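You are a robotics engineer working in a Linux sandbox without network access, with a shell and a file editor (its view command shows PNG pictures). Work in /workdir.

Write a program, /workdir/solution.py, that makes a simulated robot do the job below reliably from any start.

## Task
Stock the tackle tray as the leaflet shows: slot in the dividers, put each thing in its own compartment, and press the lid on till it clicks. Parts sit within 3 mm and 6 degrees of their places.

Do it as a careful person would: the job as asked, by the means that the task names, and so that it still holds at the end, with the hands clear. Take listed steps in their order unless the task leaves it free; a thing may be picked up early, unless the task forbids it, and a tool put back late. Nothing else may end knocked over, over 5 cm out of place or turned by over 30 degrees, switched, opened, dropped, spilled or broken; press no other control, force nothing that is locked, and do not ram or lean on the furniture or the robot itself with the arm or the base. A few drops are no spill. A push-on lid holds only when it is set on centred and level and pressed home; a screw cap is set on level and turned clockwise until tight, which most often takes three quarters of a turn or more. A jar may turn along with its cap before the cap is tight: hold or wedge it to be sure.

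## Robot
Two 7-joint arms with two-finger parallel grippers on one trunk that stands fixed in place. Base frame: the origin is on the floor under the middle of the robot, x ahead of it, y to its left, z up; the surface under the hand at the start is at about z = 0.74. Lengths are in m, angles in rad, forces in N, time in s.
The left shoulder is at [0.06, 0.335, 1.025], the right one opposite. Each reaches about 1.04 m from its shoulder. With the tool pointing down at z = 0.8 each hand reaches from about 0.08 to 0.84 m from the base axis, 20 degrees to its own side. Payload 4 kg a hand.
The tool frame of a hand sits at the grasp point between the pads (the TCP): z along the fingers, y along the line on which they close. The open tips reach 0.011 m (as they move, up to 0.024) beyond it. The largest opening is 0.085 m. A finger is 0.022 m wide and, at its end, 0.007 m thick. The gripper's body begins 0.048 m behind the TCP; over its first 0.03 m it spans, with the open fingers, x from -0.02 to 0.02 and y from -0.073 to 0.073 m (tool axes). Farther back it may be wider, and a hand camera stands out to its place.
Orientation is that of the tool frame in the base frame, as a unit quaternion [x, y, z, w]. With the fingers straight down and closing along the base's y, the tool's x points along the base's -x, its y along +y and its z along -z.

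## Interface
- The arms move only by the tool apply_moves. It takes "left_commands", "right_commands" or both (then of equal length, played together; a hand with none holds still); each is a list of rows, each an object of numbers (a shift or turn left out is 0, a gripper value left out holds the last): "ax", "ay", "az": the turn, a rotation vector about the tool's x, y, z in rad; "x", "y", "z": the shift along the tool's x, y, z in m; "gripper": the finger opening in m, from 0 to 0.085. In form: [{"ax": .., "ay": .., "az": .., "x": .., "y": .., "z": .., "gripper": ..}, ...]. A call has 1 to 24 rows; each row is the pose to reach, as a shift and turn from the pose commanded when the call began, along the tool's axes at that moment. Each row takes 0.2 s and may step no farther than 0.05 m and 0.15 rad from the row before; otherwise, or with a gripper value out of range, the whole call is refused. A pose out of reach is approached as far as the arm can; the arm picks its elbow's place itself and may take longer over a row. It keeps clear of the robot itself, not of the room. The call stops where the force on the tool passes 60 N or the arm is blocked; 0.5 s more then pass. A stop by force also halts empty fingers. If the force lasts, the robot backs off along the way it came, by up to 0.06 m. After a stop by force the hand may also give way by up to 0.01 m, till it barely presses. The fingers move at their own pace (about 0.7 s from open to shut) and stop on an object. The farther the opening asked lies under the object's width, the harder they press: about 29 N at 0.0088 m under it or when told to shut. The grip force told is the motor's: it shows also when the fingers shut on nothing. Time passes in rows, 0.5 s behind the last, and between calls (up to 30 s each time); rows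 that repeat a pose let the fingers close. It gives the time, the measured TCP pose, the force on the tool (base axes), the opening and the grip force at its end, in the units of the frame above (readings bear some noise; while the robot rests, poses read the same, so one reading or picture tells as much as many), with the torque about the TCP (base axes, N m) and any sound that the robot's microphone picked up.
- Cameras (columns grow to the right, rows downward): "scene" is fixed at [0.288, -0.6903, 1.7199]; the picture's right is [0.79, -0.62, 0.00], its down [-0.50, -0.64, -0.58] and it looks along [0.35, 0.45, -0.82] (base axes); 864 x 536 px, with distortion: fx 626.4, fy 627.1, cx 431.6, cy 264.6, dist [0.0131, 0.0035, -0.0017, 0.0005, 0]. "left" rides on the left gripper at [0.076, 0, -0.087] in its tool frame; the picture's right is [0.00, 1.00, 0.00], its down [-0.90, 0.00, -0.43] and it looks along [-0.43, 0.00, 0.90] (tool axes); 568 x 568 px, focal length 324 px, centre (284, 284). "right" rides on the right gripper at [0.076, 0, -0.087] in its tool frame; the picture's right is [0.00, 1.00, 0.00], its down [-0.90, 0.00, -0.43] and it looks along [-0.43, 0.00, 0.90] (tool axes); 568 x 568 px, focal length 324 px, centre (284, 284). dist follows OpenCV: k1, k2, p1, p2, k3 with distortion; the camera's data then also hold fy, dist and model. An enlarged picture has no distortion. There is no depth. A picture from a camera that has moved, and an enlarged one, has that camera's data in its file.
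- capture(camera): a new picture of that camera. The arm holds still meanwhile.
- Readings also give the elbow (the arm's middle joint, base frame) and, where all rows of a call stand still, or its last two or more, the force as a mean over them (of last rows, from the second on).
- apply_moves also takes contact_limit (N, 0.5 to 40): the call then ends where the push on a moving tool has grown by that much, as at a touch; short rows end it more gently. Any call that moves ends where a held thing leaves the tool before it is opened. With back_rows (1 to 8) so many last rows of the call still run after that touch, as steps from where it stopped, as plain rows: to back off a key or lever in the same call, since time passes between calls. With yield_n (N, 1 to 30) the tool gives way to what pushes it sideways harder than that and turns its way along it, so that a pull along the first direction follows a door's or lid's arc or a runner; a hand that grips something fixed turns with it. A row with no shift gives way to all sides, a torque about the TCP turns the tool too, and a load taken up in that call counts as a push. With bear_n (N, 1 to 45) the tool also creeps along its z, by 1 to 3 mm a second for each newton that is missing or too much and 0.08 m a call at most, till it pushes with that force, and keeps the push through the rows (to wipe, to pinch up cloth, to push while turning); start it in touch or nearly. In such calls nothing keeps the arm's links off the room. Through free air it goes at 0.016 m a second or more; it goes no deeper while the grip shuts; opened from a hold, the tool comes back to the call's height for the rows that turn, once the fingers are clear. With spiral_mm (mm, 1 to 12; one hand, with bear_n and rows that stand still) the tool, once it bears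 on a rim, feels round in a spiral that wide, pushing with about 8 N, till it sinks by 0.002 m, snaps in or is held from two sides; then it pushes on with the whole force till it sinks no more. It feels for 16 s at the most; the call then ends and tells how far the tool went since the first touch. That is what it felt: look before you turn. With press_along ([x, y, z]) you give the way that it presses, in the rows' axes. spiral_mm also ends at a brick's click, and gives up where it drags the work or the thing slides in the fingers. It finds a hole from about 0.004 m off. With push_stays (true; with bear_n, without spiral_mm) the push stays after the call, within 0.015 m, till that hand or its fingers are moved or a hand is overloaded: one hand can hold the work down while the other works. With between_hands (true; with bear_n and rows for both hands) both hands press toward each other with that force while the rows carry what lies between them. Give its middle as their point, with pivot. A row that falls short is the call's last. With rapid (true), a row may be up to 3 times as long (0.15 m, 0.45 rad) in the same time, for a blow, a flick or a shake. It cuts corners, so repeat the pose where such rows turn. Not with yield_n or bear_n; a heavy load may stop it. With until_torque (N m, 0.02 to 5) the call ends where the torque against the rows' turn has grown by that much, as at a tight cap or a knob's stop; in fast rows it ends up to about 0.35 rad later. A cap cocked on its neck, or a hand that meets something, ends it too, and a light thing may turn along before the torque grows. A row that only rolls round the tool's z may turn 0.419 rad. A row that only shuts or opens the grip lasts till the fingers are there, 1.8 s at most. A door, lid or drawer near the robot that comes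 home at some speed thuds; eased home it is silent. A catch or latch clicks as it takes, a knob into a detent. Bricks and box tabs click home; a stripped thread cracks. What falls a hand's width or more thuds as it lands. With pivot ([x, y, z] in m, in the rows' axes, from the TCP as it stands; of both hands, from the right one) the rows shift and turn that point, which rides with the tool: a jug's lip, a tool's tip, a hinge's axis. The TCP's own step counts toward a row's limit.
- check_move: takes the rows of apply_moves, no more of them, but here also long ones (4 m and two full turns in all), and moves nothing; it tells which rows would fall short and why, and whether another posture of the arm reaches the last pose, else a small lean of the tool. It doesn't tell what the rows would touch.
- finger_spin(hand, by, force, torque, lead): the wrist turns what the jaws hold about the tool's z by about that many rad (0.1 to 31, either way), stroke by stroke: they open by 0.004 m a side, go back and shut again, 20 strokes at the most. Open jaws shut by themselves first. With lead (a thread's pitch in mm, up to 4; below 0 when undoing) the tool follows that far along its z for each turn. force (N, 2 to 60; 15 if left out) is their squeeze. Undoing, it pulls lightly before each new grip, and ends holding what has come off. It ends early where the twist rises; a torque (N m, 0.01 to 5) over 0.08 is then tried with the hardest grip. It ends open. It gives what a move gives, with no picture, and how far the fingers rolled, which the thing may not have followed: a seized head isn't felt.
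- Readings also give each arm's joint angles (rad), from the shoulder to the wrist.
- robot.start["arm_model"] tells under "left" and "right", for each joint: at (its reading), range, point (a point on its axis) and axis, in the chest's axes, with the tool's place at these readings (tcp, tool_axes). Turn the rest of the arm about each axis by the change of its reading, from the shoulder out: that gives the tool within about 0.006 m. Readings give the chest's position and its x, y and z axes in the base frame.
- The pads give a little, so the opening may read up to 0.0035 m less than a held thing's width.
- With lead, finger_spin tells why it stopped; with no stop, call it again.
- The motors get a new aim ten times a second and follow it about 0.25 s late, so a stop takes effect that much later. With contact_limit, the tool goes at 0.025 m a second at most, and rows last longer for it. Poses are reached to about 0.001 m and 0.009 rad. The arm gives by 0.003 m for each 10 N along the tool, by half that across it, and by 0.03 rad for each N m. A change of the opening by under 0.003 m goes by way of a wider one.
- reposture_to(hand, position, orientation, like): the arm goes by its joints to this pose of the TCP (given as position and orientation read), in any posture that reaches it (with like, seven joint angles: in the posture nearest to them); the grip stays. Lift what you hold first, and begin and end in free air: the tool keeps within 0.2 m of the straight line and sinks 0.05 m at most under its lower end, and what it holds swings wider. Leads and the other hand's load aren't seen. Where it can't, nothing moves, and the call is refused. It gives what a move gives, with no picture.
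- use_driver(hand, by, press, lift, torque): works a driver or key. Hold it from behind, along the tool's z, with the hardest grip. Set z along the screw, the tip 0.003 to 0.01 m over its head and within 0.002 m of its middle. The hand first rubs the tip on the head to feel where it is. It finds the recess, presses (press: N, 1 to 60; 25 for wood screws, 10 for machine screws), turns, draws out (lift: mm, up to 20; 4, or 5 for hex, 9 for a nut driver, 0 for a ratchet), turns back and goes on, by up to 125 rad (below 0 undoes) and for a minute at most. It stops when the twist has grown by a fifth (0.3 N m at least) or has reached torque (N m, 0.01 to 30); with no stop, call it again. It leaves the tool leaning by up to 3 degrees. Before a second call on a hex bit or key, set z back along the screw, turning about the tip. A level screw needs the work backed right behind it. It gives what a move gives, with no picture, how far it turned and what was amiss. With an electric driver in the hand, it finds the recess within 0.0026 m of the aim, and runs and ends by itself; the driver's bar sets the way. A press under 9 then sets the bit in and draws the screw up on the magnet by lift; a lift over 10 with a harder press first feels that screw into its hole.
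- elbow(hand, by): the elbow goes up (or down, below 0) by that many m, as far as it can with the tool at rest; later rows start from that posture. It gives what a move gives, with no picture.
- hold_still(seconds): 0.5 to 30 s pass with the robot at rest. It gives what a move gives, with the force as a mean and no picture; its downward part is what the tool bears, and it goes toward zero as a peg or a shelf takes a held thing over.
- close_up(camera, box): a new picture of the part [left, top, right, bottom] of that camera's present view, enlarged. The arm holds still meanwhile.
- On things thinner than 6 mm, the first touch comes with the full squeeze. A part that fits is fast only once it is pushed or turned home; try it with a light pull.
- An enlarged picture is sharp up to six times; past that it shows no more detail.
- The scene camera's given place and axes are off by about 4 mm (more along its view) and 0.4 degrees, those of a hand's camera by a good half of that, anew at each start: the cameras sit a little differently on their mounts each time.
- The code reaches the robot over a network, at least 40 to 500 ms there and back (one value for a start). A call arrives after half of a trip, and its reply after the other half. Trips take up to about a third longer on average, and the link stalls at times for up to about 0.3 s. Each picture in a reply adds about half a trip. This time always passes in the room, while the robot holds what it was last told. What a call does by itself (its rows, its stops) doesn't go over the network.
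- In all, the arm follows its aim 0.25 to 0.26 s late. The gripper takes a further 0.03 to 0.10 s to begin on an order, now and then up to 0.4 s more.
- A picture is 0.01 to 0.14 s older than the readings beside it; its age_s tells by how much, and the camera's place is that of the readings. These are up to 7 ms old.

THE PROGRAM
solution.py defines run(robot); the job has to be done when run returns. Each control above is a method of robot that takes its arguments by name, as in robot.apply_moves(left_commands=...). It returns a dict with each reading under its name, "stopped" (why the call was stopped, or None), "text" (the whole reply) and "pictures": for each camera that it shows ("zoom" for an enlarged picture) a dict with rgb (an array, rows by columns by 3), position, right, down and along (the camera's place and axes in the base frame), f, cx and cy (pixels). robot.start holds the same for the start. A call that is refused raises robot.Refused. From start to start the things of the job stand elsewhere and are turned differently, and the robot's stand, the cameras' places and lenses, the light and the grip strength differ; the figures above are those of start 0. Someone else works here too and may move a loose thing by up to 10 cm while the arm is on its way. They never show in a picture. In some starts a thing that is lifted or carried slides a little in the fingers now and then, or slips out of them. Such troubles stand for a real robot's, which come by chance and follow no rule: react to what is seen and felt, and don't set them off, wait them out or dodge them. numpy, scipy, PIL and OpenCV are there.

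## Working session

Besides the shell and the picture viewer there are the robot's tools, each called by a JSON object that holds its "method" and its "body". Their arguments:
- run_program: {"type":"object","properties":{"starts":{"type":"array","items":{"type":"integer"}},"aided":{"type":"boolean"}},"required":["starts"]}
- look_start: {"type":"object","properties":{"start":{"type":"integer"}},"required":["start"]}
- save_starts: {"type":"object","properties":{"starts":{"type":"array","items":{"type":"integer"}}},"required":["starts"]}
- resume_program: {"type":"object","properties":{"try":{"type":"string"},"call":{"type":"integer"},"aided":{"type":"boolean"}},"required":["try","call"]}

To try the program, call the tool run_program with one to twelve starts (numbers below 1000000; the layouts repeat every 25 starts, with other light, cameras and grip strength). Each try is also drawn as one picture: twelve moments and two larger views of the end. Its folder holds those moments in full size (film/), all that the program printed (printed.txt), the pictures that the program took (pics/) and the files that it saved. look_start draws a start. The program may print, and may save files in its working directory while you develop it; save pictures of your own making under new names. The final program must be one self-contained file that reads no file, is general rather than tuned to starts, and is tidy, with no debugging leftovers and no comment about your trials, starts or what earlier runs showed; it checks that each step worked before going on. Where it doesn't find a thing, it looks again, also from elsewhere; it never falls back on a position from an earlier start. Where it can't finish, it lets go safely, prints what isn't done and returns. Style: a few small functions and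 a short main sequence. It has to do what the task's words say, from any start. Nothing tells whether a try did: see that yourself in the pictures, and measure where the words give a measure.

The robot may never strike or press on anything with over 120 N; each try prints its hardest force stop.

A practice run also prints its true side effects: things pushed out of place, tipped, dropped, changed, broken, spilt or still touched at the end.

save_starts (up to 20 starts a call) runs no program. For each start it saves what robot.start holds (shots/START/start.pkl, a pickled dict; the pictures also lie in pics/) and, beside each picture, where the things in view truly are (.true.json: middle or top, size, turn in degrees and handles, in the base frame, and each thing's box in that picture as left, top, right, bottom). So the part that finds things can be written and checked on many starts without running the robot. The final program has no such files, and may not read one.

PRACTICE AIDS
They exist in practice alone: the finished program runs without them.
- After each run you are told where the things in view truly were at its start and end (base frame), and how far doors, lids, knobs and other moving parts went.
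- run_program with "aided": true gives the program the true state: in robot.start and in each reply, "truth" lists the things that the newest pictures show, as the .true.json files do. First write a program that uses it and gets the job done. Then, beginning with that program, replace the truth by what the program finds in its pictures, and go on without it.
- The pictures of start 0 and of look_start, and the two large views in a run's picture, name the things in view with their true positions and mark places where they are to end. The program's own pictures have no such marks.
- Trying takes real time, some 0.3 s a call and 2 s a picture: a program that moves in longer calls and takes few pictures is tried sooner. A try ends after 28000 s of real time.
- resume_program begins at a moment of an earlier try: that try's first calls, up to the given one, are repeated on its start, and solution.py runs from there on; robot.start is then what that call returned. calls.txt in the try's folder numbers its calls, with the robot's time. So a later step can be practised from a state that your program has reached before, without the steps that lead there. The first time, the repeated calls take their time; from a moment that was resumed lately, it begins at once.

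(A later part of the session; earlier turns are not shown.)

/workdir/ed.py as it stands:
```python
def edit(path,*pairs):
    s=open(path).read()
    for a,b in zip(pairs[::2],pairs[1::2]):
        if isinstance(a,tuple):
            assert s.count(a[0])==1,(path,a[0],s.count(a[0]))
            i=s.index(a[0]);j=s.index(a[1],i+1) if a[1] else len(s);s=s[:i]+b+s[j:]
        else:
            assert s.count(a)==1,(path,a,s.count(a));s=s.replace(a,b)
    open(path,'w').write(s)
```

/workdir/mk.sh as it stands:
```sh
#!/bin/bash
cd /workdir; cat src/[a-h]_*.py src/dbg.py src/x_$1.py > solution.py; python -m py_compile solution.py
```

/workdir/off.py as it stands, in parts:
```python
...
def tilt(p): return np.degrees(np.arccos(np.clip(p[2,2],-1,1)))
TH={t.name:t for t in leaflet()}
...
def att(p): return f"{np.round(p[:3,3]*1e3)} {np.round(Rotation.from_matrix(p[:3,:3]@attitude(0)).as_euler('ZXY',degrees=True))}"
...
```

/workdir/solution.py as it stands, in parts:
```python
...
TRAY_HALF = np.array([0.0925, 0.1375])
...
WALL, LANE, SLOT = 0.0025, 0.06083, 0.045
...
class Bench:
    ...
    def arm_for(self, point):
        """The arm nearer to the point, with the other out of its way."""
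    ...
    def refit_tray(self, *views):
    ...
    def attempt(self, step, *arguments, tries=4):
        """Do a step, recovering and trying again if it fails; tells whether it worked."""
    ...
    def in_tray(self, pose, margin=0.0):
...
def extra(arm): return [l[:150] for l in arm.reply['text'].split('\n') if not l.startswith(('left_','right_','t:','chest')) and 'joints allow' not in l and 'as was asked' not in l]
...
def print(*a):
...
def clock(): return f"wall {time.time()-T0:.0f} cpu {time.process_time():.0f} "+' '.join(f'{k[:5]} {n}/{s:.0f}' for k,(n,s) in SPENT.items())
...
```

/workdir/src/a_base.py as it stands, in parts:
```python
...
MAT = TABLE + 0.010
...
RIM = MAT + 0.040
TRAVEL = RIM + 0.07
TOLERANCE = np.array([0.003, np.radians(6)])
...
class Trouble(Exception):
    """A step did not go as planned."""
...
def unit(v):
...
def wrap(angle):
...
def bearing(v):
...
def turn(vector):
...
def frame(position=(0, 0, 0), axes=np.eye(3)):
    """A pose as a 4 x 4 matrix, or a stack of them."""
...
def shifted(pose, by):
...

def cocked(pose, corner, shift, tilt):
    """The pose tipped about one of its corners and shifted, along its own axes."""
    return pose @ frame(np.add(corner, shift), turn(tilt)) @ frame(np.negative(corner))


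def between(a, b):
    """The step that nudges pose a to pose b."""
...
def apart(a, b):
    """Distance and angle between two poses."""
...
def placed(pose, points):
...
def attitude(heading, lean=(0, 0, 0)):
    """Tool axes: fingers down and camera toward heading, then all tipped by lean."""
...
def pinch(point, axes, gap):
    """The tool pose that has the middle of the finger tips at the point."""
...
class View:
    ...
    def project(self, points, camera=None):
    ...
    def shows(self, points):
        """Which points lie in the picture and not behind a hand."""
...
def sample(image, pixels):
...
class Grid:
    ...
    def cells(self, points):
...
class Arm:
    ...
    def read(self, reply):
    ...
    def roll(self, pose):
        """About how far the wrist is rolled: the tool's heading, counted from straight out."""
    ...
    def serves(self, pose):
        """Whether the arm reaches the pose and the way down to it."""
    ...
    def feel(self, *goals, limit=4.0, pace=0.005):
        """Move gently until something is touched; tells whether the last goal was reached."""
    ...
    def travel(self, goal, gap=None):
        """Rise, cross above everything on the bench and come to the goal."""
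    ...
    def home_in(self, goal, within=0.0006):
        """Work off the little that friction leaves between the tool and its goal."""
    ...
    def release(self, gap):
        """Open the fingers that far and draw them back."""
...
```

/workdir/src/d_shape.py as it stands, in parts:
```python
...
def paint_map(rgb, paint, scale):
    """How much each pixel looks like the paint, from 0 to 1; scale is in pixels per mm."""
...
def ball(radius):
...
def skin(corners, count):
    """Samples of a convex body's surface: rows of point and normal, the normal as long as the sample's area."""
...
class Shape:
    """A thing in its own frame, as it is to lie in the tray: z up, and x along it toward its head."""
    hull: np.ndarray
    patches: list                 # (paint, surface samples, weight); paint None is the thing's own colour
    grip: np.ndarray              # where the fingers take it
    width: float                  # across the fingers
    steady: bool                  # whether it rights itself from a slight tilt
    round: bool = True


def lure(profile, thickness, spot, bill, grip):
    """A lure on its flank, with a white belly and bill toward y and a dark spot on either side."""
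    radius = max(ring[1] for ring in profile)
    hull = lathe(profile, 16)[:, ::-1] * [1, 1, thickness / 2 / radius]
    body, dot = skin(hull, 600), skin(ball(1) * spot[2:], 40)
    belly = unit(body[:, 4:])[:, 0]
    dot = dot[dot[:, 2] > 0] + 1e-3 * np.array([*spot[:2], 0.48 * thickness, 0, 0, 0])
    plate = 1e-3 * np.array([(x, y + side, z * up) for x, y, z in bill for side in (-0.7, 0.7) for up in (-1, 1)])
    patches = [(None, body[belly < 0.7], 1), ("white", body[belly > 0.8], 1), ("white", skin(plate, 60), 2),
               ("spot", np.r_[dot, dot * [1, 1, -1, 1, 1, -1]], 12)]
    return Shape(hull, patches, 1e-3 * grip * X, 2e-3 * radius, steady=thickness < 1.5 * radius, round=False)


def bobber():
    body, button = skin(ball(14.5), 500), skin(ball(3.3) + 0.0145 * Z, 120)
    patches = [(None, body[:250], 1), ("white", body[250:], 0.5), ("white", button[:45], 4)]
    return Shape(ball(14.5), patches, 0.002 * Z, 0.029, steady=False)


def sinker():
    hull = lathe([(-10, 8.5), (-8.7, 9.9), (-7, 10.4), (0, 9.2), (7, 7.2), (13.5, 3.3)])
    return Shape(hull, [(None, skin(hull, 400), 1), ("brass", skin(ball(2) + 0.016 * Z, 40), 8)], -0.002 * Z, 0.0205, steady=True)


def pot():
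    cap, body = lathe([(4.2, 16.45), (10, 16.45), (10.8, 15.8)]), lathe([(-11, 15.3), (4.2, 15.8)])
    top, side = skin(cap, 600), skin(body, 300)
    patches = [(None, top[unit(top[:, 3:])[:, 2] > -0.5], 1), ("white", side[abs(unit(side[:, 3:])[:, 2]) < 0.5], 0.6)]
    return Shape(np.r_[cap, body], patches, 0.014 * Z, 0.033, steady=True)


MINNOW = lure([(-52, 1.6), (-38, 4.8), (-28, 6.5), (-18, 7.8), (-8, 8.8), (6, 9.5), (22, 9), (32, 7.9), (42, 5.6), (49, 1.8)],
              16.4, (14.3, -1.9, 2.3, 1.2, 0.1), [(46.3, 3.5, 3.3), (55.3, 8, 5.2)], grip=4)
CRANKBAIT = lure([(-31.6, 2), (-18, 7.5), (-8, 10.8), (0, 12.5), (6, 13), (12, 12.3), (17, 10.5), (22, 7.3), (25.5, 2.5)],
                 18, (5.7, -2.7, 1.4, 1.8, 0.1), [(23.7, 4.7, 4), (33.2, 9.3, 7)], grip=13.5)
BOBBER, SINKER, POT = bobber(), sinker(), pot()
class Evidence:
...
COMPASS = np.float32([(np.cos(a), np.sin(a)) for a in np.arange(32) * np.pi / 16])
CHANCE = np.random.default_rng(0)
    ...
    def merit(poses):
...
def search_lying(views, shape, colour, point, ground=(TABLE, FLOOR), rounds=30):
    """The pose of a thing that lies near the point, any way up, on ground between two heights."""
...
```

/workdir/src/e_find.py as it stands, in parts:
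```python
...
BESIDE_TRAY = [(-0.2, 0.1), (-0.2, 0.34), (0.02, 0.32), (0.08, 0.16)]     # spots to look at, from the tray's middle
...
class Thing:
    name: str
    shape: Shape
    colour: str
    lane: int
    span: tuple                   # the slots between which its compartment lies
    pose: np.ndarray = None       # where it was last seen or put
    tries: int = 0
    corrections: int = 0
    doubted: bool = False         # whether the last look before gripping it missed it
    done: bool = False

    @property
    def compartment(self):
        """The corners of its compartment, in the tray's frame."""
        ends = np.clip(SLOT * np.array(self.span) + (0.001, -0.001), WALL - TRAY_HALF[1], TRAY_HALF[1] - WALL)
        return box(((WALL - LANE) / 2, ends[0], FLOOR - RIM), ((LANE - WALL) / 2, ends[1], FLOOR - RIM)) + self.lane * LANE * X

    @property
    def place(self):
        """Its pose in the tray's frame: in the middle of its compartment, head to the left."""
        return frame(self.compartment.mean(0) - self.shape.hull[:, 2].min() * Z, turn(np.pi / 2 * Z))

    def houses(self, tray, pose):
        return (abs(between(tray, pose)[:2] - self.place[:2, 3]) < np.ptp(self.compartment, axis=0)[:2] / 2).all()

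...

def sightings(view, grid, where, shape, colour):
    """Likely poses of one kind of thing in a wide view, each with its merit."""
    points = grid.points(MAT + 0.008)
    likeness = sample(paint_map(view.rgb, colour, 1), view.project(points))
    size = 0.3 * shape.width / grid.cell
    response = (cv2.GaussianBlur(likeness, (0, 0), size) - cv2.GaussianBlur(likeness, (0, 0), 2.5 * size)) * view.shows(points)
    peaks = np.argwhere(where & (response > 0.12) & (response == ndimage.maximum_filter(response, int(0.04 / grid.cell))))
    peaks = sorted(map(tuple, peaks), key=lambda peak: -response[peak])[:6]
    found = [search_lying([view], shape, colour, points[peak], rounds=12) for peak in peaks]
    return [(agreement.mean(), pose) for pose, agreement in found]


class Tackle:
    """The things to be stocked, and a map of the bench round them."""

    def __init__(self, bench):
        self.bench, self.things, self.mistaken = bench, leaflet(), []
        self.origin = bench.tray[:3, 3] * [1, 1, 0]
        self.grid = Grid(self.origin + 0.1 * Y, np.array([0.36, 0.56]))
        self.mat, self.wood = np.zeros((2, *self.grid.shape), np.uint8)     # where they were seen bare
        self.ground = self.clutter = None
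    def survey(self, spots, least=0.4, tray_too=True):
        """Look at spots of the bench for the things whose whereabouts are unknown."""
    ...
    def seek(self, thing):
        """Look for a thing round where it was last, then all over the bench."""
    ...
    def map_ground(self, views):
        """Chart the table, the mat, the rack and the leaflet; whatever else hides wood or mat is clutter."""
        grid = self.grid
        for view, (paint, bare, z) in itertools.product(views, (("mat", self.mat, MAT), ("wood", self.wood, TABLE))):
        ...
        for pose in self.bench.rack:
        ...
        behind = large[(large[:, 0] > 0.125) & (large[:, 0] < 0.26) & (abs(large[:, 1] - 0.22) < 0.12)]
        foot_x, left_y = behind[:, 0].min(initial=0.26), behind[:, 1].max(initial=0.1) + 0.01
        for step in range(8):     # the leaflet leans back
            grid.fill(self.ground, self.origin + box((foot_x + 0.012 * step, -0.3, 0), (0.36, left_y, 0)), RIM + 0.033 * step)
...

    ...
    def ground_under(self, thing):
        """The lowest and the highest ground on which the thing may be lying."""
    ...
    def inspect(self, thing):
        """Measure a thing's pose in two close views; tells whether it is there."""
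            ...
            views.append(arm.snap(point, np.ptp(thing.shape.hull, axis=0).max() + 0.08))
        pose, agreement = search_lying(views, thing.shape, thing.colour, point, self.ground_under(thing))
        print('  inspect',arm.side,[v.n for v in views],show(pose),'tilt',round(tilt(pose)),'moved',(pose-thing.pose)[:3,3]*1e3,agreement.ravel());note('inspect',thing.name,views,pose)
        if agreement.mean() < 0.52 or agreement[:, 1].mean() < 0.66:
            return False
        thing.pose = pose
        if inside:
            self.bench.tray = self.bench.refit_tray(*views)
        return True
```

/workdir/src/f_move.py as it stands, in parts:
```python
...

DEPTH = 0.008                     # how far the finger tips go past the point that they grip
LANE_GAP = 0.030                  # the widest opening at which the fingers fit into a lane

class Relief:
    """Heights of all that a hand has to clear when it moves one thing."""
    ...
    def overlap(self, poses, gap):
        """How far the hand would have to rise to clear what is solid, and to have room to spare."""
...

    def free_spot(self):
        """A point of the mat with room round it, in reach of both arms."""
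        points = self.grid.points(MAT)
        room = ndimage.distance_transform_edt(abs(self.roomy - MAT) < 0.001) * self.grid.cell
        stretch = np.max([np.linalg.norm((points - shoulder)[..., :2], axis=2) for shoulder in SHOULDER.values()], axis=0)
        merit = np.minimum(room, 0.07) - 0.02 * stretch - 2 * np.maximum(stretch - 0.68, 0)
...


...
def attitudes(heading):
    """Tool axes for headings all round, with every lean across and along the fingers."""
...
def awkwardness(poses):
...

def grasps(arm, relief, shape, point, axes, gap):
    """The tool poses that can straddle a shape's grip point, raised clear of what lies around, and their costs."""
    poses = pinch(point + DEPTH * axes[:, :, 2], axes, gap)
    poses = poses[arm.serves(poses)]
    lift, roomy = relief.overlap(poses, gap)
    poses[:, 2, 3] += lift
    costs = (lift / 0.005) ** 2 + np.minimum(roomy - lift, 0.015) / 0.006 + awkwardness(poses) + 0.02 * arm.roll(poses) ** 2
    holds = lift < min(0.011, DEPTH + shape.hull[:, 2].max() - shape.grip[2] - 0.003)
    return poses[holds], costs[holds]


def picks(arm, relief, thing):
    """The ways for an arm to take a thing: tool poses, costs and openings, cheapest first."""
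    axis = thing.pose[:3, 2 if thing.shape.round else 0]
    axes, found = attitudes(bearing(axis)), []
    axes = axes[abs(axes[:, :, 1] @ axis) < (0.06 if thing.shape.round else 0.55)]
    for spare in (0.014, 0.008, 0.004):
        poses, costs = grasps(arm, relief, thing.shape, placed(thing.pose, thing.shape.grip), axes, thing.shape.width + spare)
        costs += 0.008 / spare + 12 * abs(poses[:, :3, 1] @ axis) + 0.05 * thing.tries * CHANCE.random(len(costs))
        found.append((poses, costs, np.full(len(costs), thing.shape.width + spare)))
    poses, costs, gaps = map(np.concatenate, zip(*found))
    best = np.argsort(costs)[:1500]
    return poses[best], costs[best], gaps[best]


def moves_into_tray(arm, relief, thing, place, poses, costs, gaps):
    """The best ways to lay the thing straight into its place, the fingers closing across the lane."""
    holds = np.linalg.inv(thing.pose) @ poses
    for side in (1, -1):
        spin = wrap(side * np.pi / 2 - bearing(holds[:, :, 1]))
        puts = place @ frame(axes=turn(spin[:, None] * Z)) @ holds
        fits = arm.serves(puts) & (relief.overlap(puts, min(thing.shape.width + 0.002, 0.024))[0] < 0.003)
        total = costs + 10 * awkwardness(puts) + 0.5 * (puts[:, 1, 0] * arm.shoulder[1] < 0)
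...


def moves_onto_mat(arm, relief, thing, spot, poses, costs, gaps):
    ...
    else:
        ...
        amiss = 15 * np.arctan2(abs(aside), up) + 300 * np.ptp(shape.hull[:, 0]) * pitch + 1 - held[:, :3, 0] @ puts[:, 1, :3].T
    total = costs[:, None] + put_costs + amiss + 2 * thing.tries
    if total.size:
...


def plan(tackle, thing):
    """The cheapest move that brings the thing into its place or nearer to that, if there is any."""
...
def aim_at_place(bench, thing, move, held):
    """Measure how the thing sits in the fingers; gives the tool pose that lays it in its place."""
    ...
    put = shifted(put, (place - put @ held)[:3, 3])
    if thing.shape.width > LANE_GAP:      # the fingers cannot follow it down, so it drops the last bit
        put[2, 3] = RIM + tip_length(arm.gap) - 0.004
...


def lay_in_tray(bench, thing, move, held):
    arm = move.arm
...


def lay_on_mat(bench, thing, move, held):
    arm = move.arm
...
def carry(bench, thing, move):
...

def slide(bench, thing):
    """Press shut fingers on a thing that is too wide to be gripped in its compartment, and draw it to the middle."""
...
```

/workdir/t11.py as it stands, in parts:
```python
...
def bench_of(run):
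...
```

View /workdir/view/a.jpg

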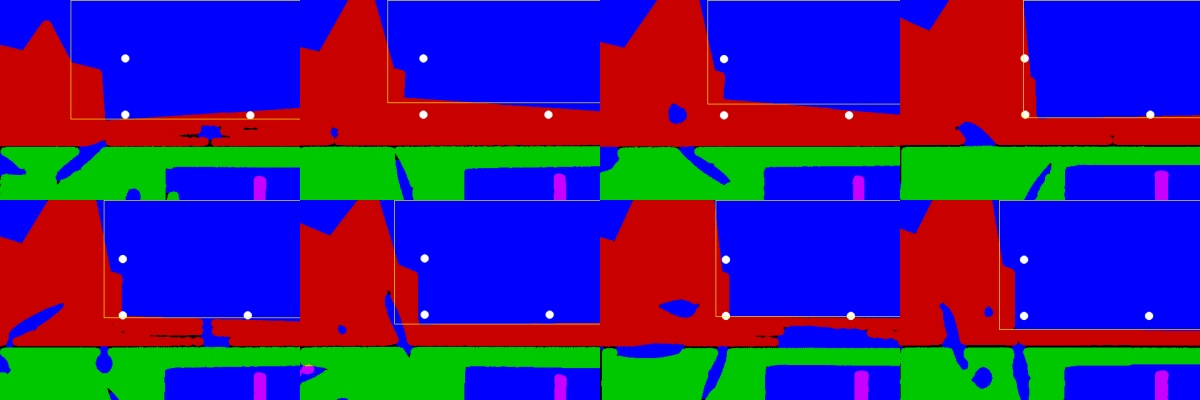

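```bash
cd /workdir; python - <<'E'
from ed import edit
edit('src/a_base.py','''def cocked(''','''def spun(pose, angle):
    """The pose, or poses, turned on the spot about the vertical."""
    return frame(pose[..., :3, 3], turn(angle * Z) @ pose[..., :3, :3])


def cocked(''')
edit('src/d_shape.py',
'''    width: float                  # across the fingers
''','''    depth: float                  # how far their tips go past that point
    width: float                  # across the fingers
    opening: float                # at which the fingers let it go without wedging in its lane
''',
'def lure(profile, thickness, spot, bill, grip):','def lure(profile, thickness, spot, bill, grip, depth, opening):',
'Shape(hull, patches, 1e-3 * grip * X, 2e-3 * radius, steady','Shape(hull, patches, grip * X, depth, 2e-3 * radius, opening, steady',
'patches, 0.002 * Z, 0.029, steady=False','patches, grip=0 * Z, depth=0.005, width=0.029, opening=0.030, steady=False',
'''    return Shape(hull, [(None, skin(hull, 400), 1), ("brass", skin(ball(2) + 0.016 * Z, 40), 8)], -0.002 * Z, 0.0205, steady=True)''',
'''    patches = [(None, skin(hull, 400), 1), ("brass", skin(ball(2) + 0.016 * Z, 40), 8)]
    return Shape(hull, patches, grip=-0.002 * Z, depth=0.007, width=0.0205, opening=0.025, steady=True)''',
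('    top, side = skin(cap','\n\nMINNOW'),'''    top, rest = skin(cap, 600), skin(body, 400)
    patches = [(None, top[unit(top[:, 3:])[:, 2] > -0.5], 1), ("white", rest[unit(rest[:, 3:])[:, 2] < 0.5], 0.5)]
    return Shape(np.r_[cap, body], patches, grip=0.01 * Z, depth=0.004, width=0.033, opening=0.037, steady=True)
''',
'(55.3, 8, 5.2)], grip=4)','(55.3, 8, 5.2)], grip=0.004, depth=0.0065, opening=0.023)',
'(33.2, 9.3, 7)], grip=13.5)','(33.2, 9.3, 7)], grip=0.0135, depth=0.0045, opening=0.028)')
edit('src/e_find.py',
'''        foot_x, left_y = behind[:, 0].min(initial=0.26), behind[:, 1].max(initial=0.1) + 0.01
''','''        foot_x = behind[:, 0].min(initial=0.26)
        left_y = behind[behind[:, 0] < foot_x + 0.05, 1].max(initial=0.1) + 0.005
''',
'''    tries: int = 0
''','''    moves: int = 0
''',
('''        pose, agreement = search_lying(views, thing.shape, thing.colour, point, self.ground_under(thing))''',"        print('  inspect'"),
'''        pose, agreement = search_lying(views, thing.shape, thing.colour, point, self.ground_under(thing))
        if agreement.mean() < 0.75:       # it may have come to rest on top of something
            perched = search_lying(views, thing.shape, thing.colour, point, (MAT, RIM))
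            if perched[1].mean() > agreement.mean() + 0.1:
                pose, agreement = perched
''',
'''            self.bench.tray = self.bench.refit_tray(*views)
''','''            self.bench.tray = self.bench.refit_tray(*views)
            for twin in self.things:
                if twin.shape is thing.shape and twin.colour == thing.colour and not twin.done and twin.houses(self.bench.tray, pose):
                    thing.span, twin.span = twin.span, thing.span
''',
('def sightings(','class Tackle'),'''def sightings(view, grid, where, shape, colour):
    """Likely poses of one kind of thing in a wide view, each with its merit. Pots and bobbers are white underneath."""
    points, size, spots = grid.points(MAT + 0.008), 0.3 * shape.width / grid.cell, []
    for paint, most in ((colour, 6), ("white", 2))[:1 + (shape is POT or shape is BOBBER)]:
        likeness = sample(paint_map(view.rgb, paint, 1), view.project(points))
        response = (cv2.GaussianBlur(likeness, (0, 0), size) - cv2.GaussianBlur(likeness, (0, 0), 2.5 * size)) * view.shows(points)
        peaks = np.argwhere(where & (response > 0.12) & (response == ndimage.maximum_filter(response, int(0.04 / grid.cell))))
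        spots += sorted(map(tuple, peaks), key=lambda peak: -response[peak])[:most]
    found = [search_lying([view], shape, colour, points[spot], rounds=12) for spot in spots]
    return [(agreement.mean(), pose) for pose, agreement in found]


''',
'''    def houses(self''','''    @property
    def grip(self):
        """The point at which the fingers take it; a pot is taken by whichever end is up."""
        return placed(self.pose, self.shape.grip * (self.pose[2, 2] if self.shape is POT else 1))

    def houses(self''')
edit('src/f_move.py',
('DEPTH = 0.008','LANE_GAP = '),'',
'LANE_GAP = 0.030                  # the widest opening at which the fingers fit into a lane',
'''LANE_GAP = 0.028                  # the widest opening at which the fingers go freely into a lane
ALLEY = TRAY_HALF + 0.028         # how far from the tray's middle things are carried round it''',
'''    def free_spot(self):
        """A point of the mat with room round it, in reach of both arms."""
        points = self.grid.points(MAT)
        room = ndimage.distance_transform_edt(abs(self.roomy - MAT) < 0.001) * self.grid.cell
''','''    def way_out(self, thing):
        """The short, unobstructed way along the ground that gives a thing the most room."""
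        corners = placed(thing.pose, thing.shape.hull)
        free = self.roomy < corners[:, 2].min() + 0.006
        room = np.minimum(ndimage.distance_transform_edt(free), 40) - 5 * ndimage.distance_transform_edt(~free)
        return max(np.pad(0.025 * COMPASS, ((0, 0), (0, 1))),
                   key=lambda way: sum(room[tuple(self.grid.cells(corners + part * way).T)].sum() for part in (0.3, 0.6, 1)))

    def free_spot(self):
        """A point of the mat with room round it, in reach of both arms."""
        points = self.grid.points(MAT)
        room = ndimage.distance_transform_edt(abs(self.roomy - MAT) < 0.001) * self.grid.cell
''',
('def grasps(','def moves_into_tray'),'''def grasps(arm, relief, shape, point, axes, gap):
    """The tool poses that can straddle a shape's grip point, raised clear of what lies around, and their costs."""
    poses = pinch(point + shape.depth * axes[:, :, 2], axes, gap)
    poses = poses[arm.serves(poses)]
    lift, roomy = relief.overlap(poses, gap)
    poses[:, 2, 3] += lift
    loss = (lift[:, None] * abs(poses[:, 2, :3]) / [0.01, 0.003, shape.depth]).max(1)      # of the pads' hold on the point
    costs = 5 * loss ** 2 + np.minimum(roomy - lift, 0.015) / 0.006 + awkwardness(poses) + 0.02 * arm.roll(poses) ** 2
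    return poses[loss < 0.9], costs[loss < 0.9]


def picks(bench, arm, relief, thing):
    """The ways for an arm to take a thing: tool poses, costs and openings, cheapest first."""
    shape, point, found = thing.shape, thing.grip, []
    axis, gaps = thing.pose[:3, 2 if shape.round else 0], shape.width + np.array([0.014, 0.008, 0.004])
    if bench.in_tray(thing.pose):
        aside = between(bench.tray, frame(point))[0]
        point = point + np.clip(LANE * round(aside / LANE) - aside, -0.002, 0.002) * bench.tray[:3, 0]
        gaps[2] = min(gaps[2], max(LANE_GAP, shape.opening - 0.002))
    axes = attitudes(bearing(axis if abs(axis[2]) < 0.998 else bench.tray[:, 0]))
    for gap in gaps:
        spare = max(gap - shape.width, 0.004)
        square = abs(axes[:, :, 1] @ axis) < (0.065 if shape.round else 40 * spare - 0.09)
        poses, costs = grasps(arm, relief, shape, point, axes[square], gap)
        costs += 0.008 / spare + 12 * abs(poses[:, :3, 1] @ axis) + 0.3 * thing.moves * CHANCE.random(len(costs))
        found.append((poses, costs, np.full(len(costs), gap)))
    poses, costs, gaps = map(np.concatenate, zip(*found))
    best = np.argsort(costs)[:1500]
    return poses[best], costs[best], gaps[best]


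''',
'min(thing.shape.width + 0.002, 0.024))[0] < 0.003)','min(thing.shape.opening, 0.024))[0] < 0.003)',
'amiss + 2 * thing.tries','amiss + 2 * (thing.moves + 1)',
'picks(arm, relief, thing)\n        if','picks(bench, arm, relief, thing)\n        if',
'    if thing.shape.width > LANE_GAP:      # the fingers','    if thing.shape is POT:        # the fingers',
('def lay_in_tray','def lay_on_mat'),'''def bring_round(bench, arm, thing, goal):
    """Carry a thing round the tray and in by its own lane, not over the other compartments."""
    start, (x, y) = arm.aim, between(bench.tray, arm.aim)[:2]
    if thing.lane < 0:
        corners = [(-ALLEY[0], ALLEY[1])] * int(x > -ALLEY[0] and y > TRAY_HALF[1]) + [(-ALLEY[0], thing.place[1, 3])]
    else:
        corners = [(-ALLEY[0], ALLEY[1])] * int(x < 0 and y < TRAY_HALF[1]) + [(thing.place[0, 3], ALLEY[1])]
    if bench.in_tray(start) or x > -TRAY_HALF[0] and y < TRAY_HALF[1]:
        return arm.travel(goal)
    points = np.r_[start[None, :3, 3], placed(bench.tray, np.pad(corners, ((0, 0), (0, 1)))), goal[None, :3, 3]] * [1, 1, 0]
    run = np.r_[0, np.cumsum(np.linalg.norm(np.diff(points, axis=0), axis=1))]
    angles = arm.angles(start) + np.outer(np.minimum(run / run[-2], 1), arm.angles(goal) - arm.angles(start))
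    arm.move(*[frame(point + (TRAVEL - 0.015) * Z, attitude(angle[0], angle[1:])) for point, angle in zip(points, angles)], goal)


def lay_in_tray(bench, thing, move, held):
    arm = move.arm
    bring_round(bench, arm, thing, shifted(move.put, 0.052 * Z))
    for _ in range(3):
        put = aim_at_place(bench, thing, move, held)
        arm.move(shifted(put, 0.045 * Z), pace=0.005)
        arm.home_in(shifted(put, 0.045 * Z), 0.0005)
        if arm.feel(shifted(put, 0.004 * Z), limit=2.5, pace=0.003):
            arm.home_in(shifted(put, 0.004 * Z))
            arm.feel(shifted(put, -0.002 * Z), limit=2.5, pace=0.002)
        print('  laid',(arm.pose-put)[:3,3]*1e3,arm.force,round(arm.gap*1e3,1),extra(arm))
        if (arm.pose - put)[2, 3] < 0.006:
            thing.pose = bench.tray @ thing.place
            return arm.release(thing.shape.opening)
        arm.move(shifted(arm.aim, (put[2, 3] + 0.052 - arm.aim[2, 3]) * Z), pace=0.008)
    raise Trouble(f"the {thing.name} does not go down into its compartment")


''',
('def slide(',None),'''def drag(tackle, thing, way, angle=0.0):
    """Press the finger tips on a thing's back and draw it that way along the ground, turning it by the angle."""
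    shape, arm, relief, ways = thing.shape, tackle.bench.arm_for(thing.grip), Relief(tackle, thing), []
    top = np.r_[thing.grip[:2], placed(thing.pose, shape.hull)[:, 2].max()]
    way = way + (turn(angle * Z) - np.eye(3)) @ (top - thing.pose[:3, 3])
    axis = np.cross(Z, unit(way)) if shape.round else thing.pose[:3, 0]
    axes = attitudes(bearing(tackle.bench.tray[:, 0] if shape.round else axis))
    for gap, offset in [(share * shape.width, 0) for share in (0.7, 0.5, 0.3)] + [(0, offset) for offset in (0, 0.003, 0.006)]:
        poses = pinch(top + offset * unit(way), axes, gap)
        poses = poses[arm.serves(poses) & (abs(poses[:, 2, 1]) < 0.25)]
        costs = 1000 * relief.overlap(poses, gap)[0] + 10 * awkwardness(poses) + 3 * abs(poses[:, :3, 1] @ axis) + 100 * (offset - gap)
        ways += zip(costs + 0.02 * arm.roll(poses) ** 2, itertools.repeat(gap), poses)
    if not ways:
        raise Trouble(f"the {thing.name} is out of reach")
    cost, gap, pose = min(ways, key=lambda way: way[0])
    arm.travel(shifted(pose, 0.025 * Z), gap=gap)
    arm.home_in(shifted(pose, 0.025 * Z))
    arm.feel(shifted(pose, -0.012 * Z), limit=2, pace=0.002)
    print('  drag',arm.side,round(cost,1),gap,att(pose),way*1e3,round(np.degrees(angle),1),(arm.pose-pose)[:3,3]*1e3,arm.force)
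    with suppress(Slip):          # the robot may take the thing for one that it holds
        if (arm.pose - pose)[2, 3] < 0.006:
            goal = shifted(spun(arm.pose, angle), way - 0.0005 * Z)
            arm.move(shifted(arm.pose, -0.0005 * Z), goal, pace=0.003)
            arm.home_in(goal)
            print('  dragged',(arm.pose-goal)[:3,3]*1e3,arm.force)
        arm.move(shifted(arm.aim, 0.04 * Z), pace=0.008, rest=0)


def advance(tackle, thing, patience):
    """Look at a thing and make one move with it, unless it is in its place or a move costs more than the patience."""
    bench = tackle.bench
    if thing.pose is None or not tackle.inspect(thing):
        return tackle.seek(thing)
    host = next((other for other in tackle.things if other.houses(bench.tray, thing.pose)), None)
    error, place = thing.error(bench.tray), bench.tray @ (host or thing).place
    if host is thing: print('  error',round(error[0]*1e3,1),round(np.degrees(error[1]),1),between(place,thing.pose)*[1e3,1e3,1e3,57.3,57.3,57.3])
    if host is thing and ((error < 0.85 * TOLERANCE).all() or thing.corrections > 4):
        thing.done = True
        return
    thing.corrections += host is thing
    move = plan(tackle, thing)
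    thing.waits = not bench.in_tray(thing.pose) and (move.cost if move else np.inf) > patience
    if thing.waits:
        return
    thing.moves += 1
    lies_flat = host is thing and thing.pose[2, 2] > np.cos(0.85 * TOLERANCE[1]) and error[1] < np.pi / 2
    if move and (thing.shape is SINKER or not lies_flat):
        print('  move',move.arm.side,round(move.cost,1),round(move.gap,3),'pick',att(move.pick),'put',att(move.put))
        carry(bench, thing, move)
    elif host:
        askew = 0 if thing.shape.round else wrap(2 * (bearing(place[:, 0]) - bearing(thing.pose[:, 0]))) / 2
        drag(tackle, thing, (place - thing.pose)[:3, 3] * [1, 1, 0], askew)
    else:
        drag(tackle, thing, Relief(tackle, thing).way_out(thing))


def stow(tackle, thing, patience):
    """Work on one thing until it is in its place or had better wait for more room."""
    thing.waits = False
    for spent in range(10):
        if thing.done or thing.waits:
            return
        print(thing.name,patience,spent,'t',round(max(tackle.bench.left.reply['t'],tackle.bench.right.reply['t'])),clock())
        tackle.bench.attempt(advance, tackle, thing, patience - 2 * spent, tries=1)


def stock(tackle):
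    """Bring the things into their places, the easy ones first. After any mishap, look them all over again."""
    bench = tackle.bench
    if not bench.attempt(tackle.survey, BESIDE_TRAY, 0.4, False):
        return
    for _ in range(3):
        mishaps = bench.mishaps
        for thing in tackle.things:
            thing.done = False
        for patience, thing in itertools.product((10, 25, np.inf), reversed(tackle.things)):
            stow(tackle, thing, patience)
        if bench.mishaps == mishaps:
            return


''')
edit('src/e_find.py','    done: bool = False\n','    waits: bool = False           # whether it is left until its neighbours are out of the way\n    done: bool = False\n')
E
cat > undef.py <<'E'
import builtins,symtable
src=open('/workdir/solution.py').read()
t=symtable.symtable(src,'s','exec');g={s.get_name() for s in t.get_symbols() if s.is_assigned() or s.is_imported() or s.is_namespace()};used=set()
def walk(t):
    for s in t.get_symbols():
        if s.is_global() and s.is_referenced():
            used.add(s.get_name())
            if s.get_name() not in g and not hasattr(builtins,s.get_name()): print('undefined',t.get_name(),s.get_name())
    for c in t.get_children(): walk(c)
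walk(t);print('unused',g-used)
E
./mk.sh full; python undef.py
cat > t12.py <<'E'
from t11 import *
import off,io,contextlib
for run in sys.argv[1:]:
    b,views,V=bench_of(run);T=Tackle(b);t0=time.time();it=iter(views)
    for a in (b.left,b.right): a.face=lambda *a,**k:None;a.snap=lambda *a:next(it)
    b.make_way=lambda *a:None
    with contextlib.redirect_stdout(io.StringIO()) as o: T.survey(BESIDE_TRAY,.4,False)
    print(run,round(time.time()-t0),'s',min(float(m) for m in re.findall(r' (0\.\d+) \[ *\d+\.',o.getvalue())))
    for th in T.things:
        n=next((n for n in V.N if n[0]=='inspect' and TH[n[1]].shape is th.shape and TH[n[1]].colour==th.colour and apart(n[3],th.pose)[0]<.02),None)
        if n: th.pose=n[3]
        with contextlib.redirect_stdout(io.StringIO()): m=plan(T,th)
        if not n or not m or m.cost>5: print('  ',th.name,'' if n else 'rough',round(tilt(th.pose)),*((m.arm.side,round(m.cost,1),round(m.gap,3),att(m.pick),att(m.put)) if m else (None,th.pose[:3,3],Relief(T,th).way_out(th))))
E
python t12.py 016_start47 016_start35 016_start28 016_start33
```

```text
unused {'ENDS_Y', 'HANDLE_TOP'}
016_start47 20 s 0.52
   blue minnow  143 left 45.2 0.027 [784.   8. 772.] [  7.  20. -40.] [487. -28. 775.] [ 45. -14. -57.]
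016_start35 21 s 0.55
   green crankbait  0 left 6.1 0.04 [428. 295. 769.] [ 15. -11.   0.] [498.  87. 780.] [ 90. -11.   0.]
   second bobber  114 left 9.2 0.043 [613. 314. 764.] [-102.    0.  -52.] [522.  77. 776.] [15.  0. 46.]
   second sinker  107 left 10.5 0.034 [ 380. -102.  765.] [-163.    0.   46.] [503.  86. 770.] [-60.   0. -57.]
016_start28 19 s 0.67
   green crankbait  174 left 32.8 0.04 [538. 313. 766.] [32. -3. 46.] [459.  73. 771.] [ 75.   0. -57.]
016_start33 21 s 0.52
   pink minnow rough 2 left 3.6 0.033 [547. 310. 765.] [27.  0.  0.] [618.  54. 775.] [-90.   0.   0.]
   green crankbait rough 16 left 3.3 0.04 [634. 290. 765.] [-90.   0.  -6.] [615.  53. 777.] [-90.   3.  11.]
   first sinker rough 1 left 4.3 0.034 [827. 209. 767.] [-14.   0. -17.] [ 622. -106.  781.] [-89.   1. -17.]
```

```bash
cd /workdir && ./mk.sh full && python undef.py; wc -l src/*.py solution.py; ls runs | tail -20
```

```text
unused {'ENDS_Y', 'HANDLE_TOP'}
   496 src/a_base.py
   160 src/b_tray.py
   108 src/c_div.py
   200 src/d_shape.py
    37 src/dbg.py
   177 src/e_find.py
   327 src/f_move.py
   108 src/g_lid.py
    21 src/h_main.py
    26 src/x_collect.py
    14 src/x_div.py
    22 src/x_fing.py
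     7 src/x_full.py
    31 src/x_prof.py
  1641 solution.py
  3375 total
015_start30
015_start33
015_start35
015_start41
015_start44
015_start47
015_start48
015_start51
015_start52
015_start67
016_start28
016_start33
016_start35
016_start41
016_start44
016_start47
016_start51
016_start52
017_start44
018_start44
```

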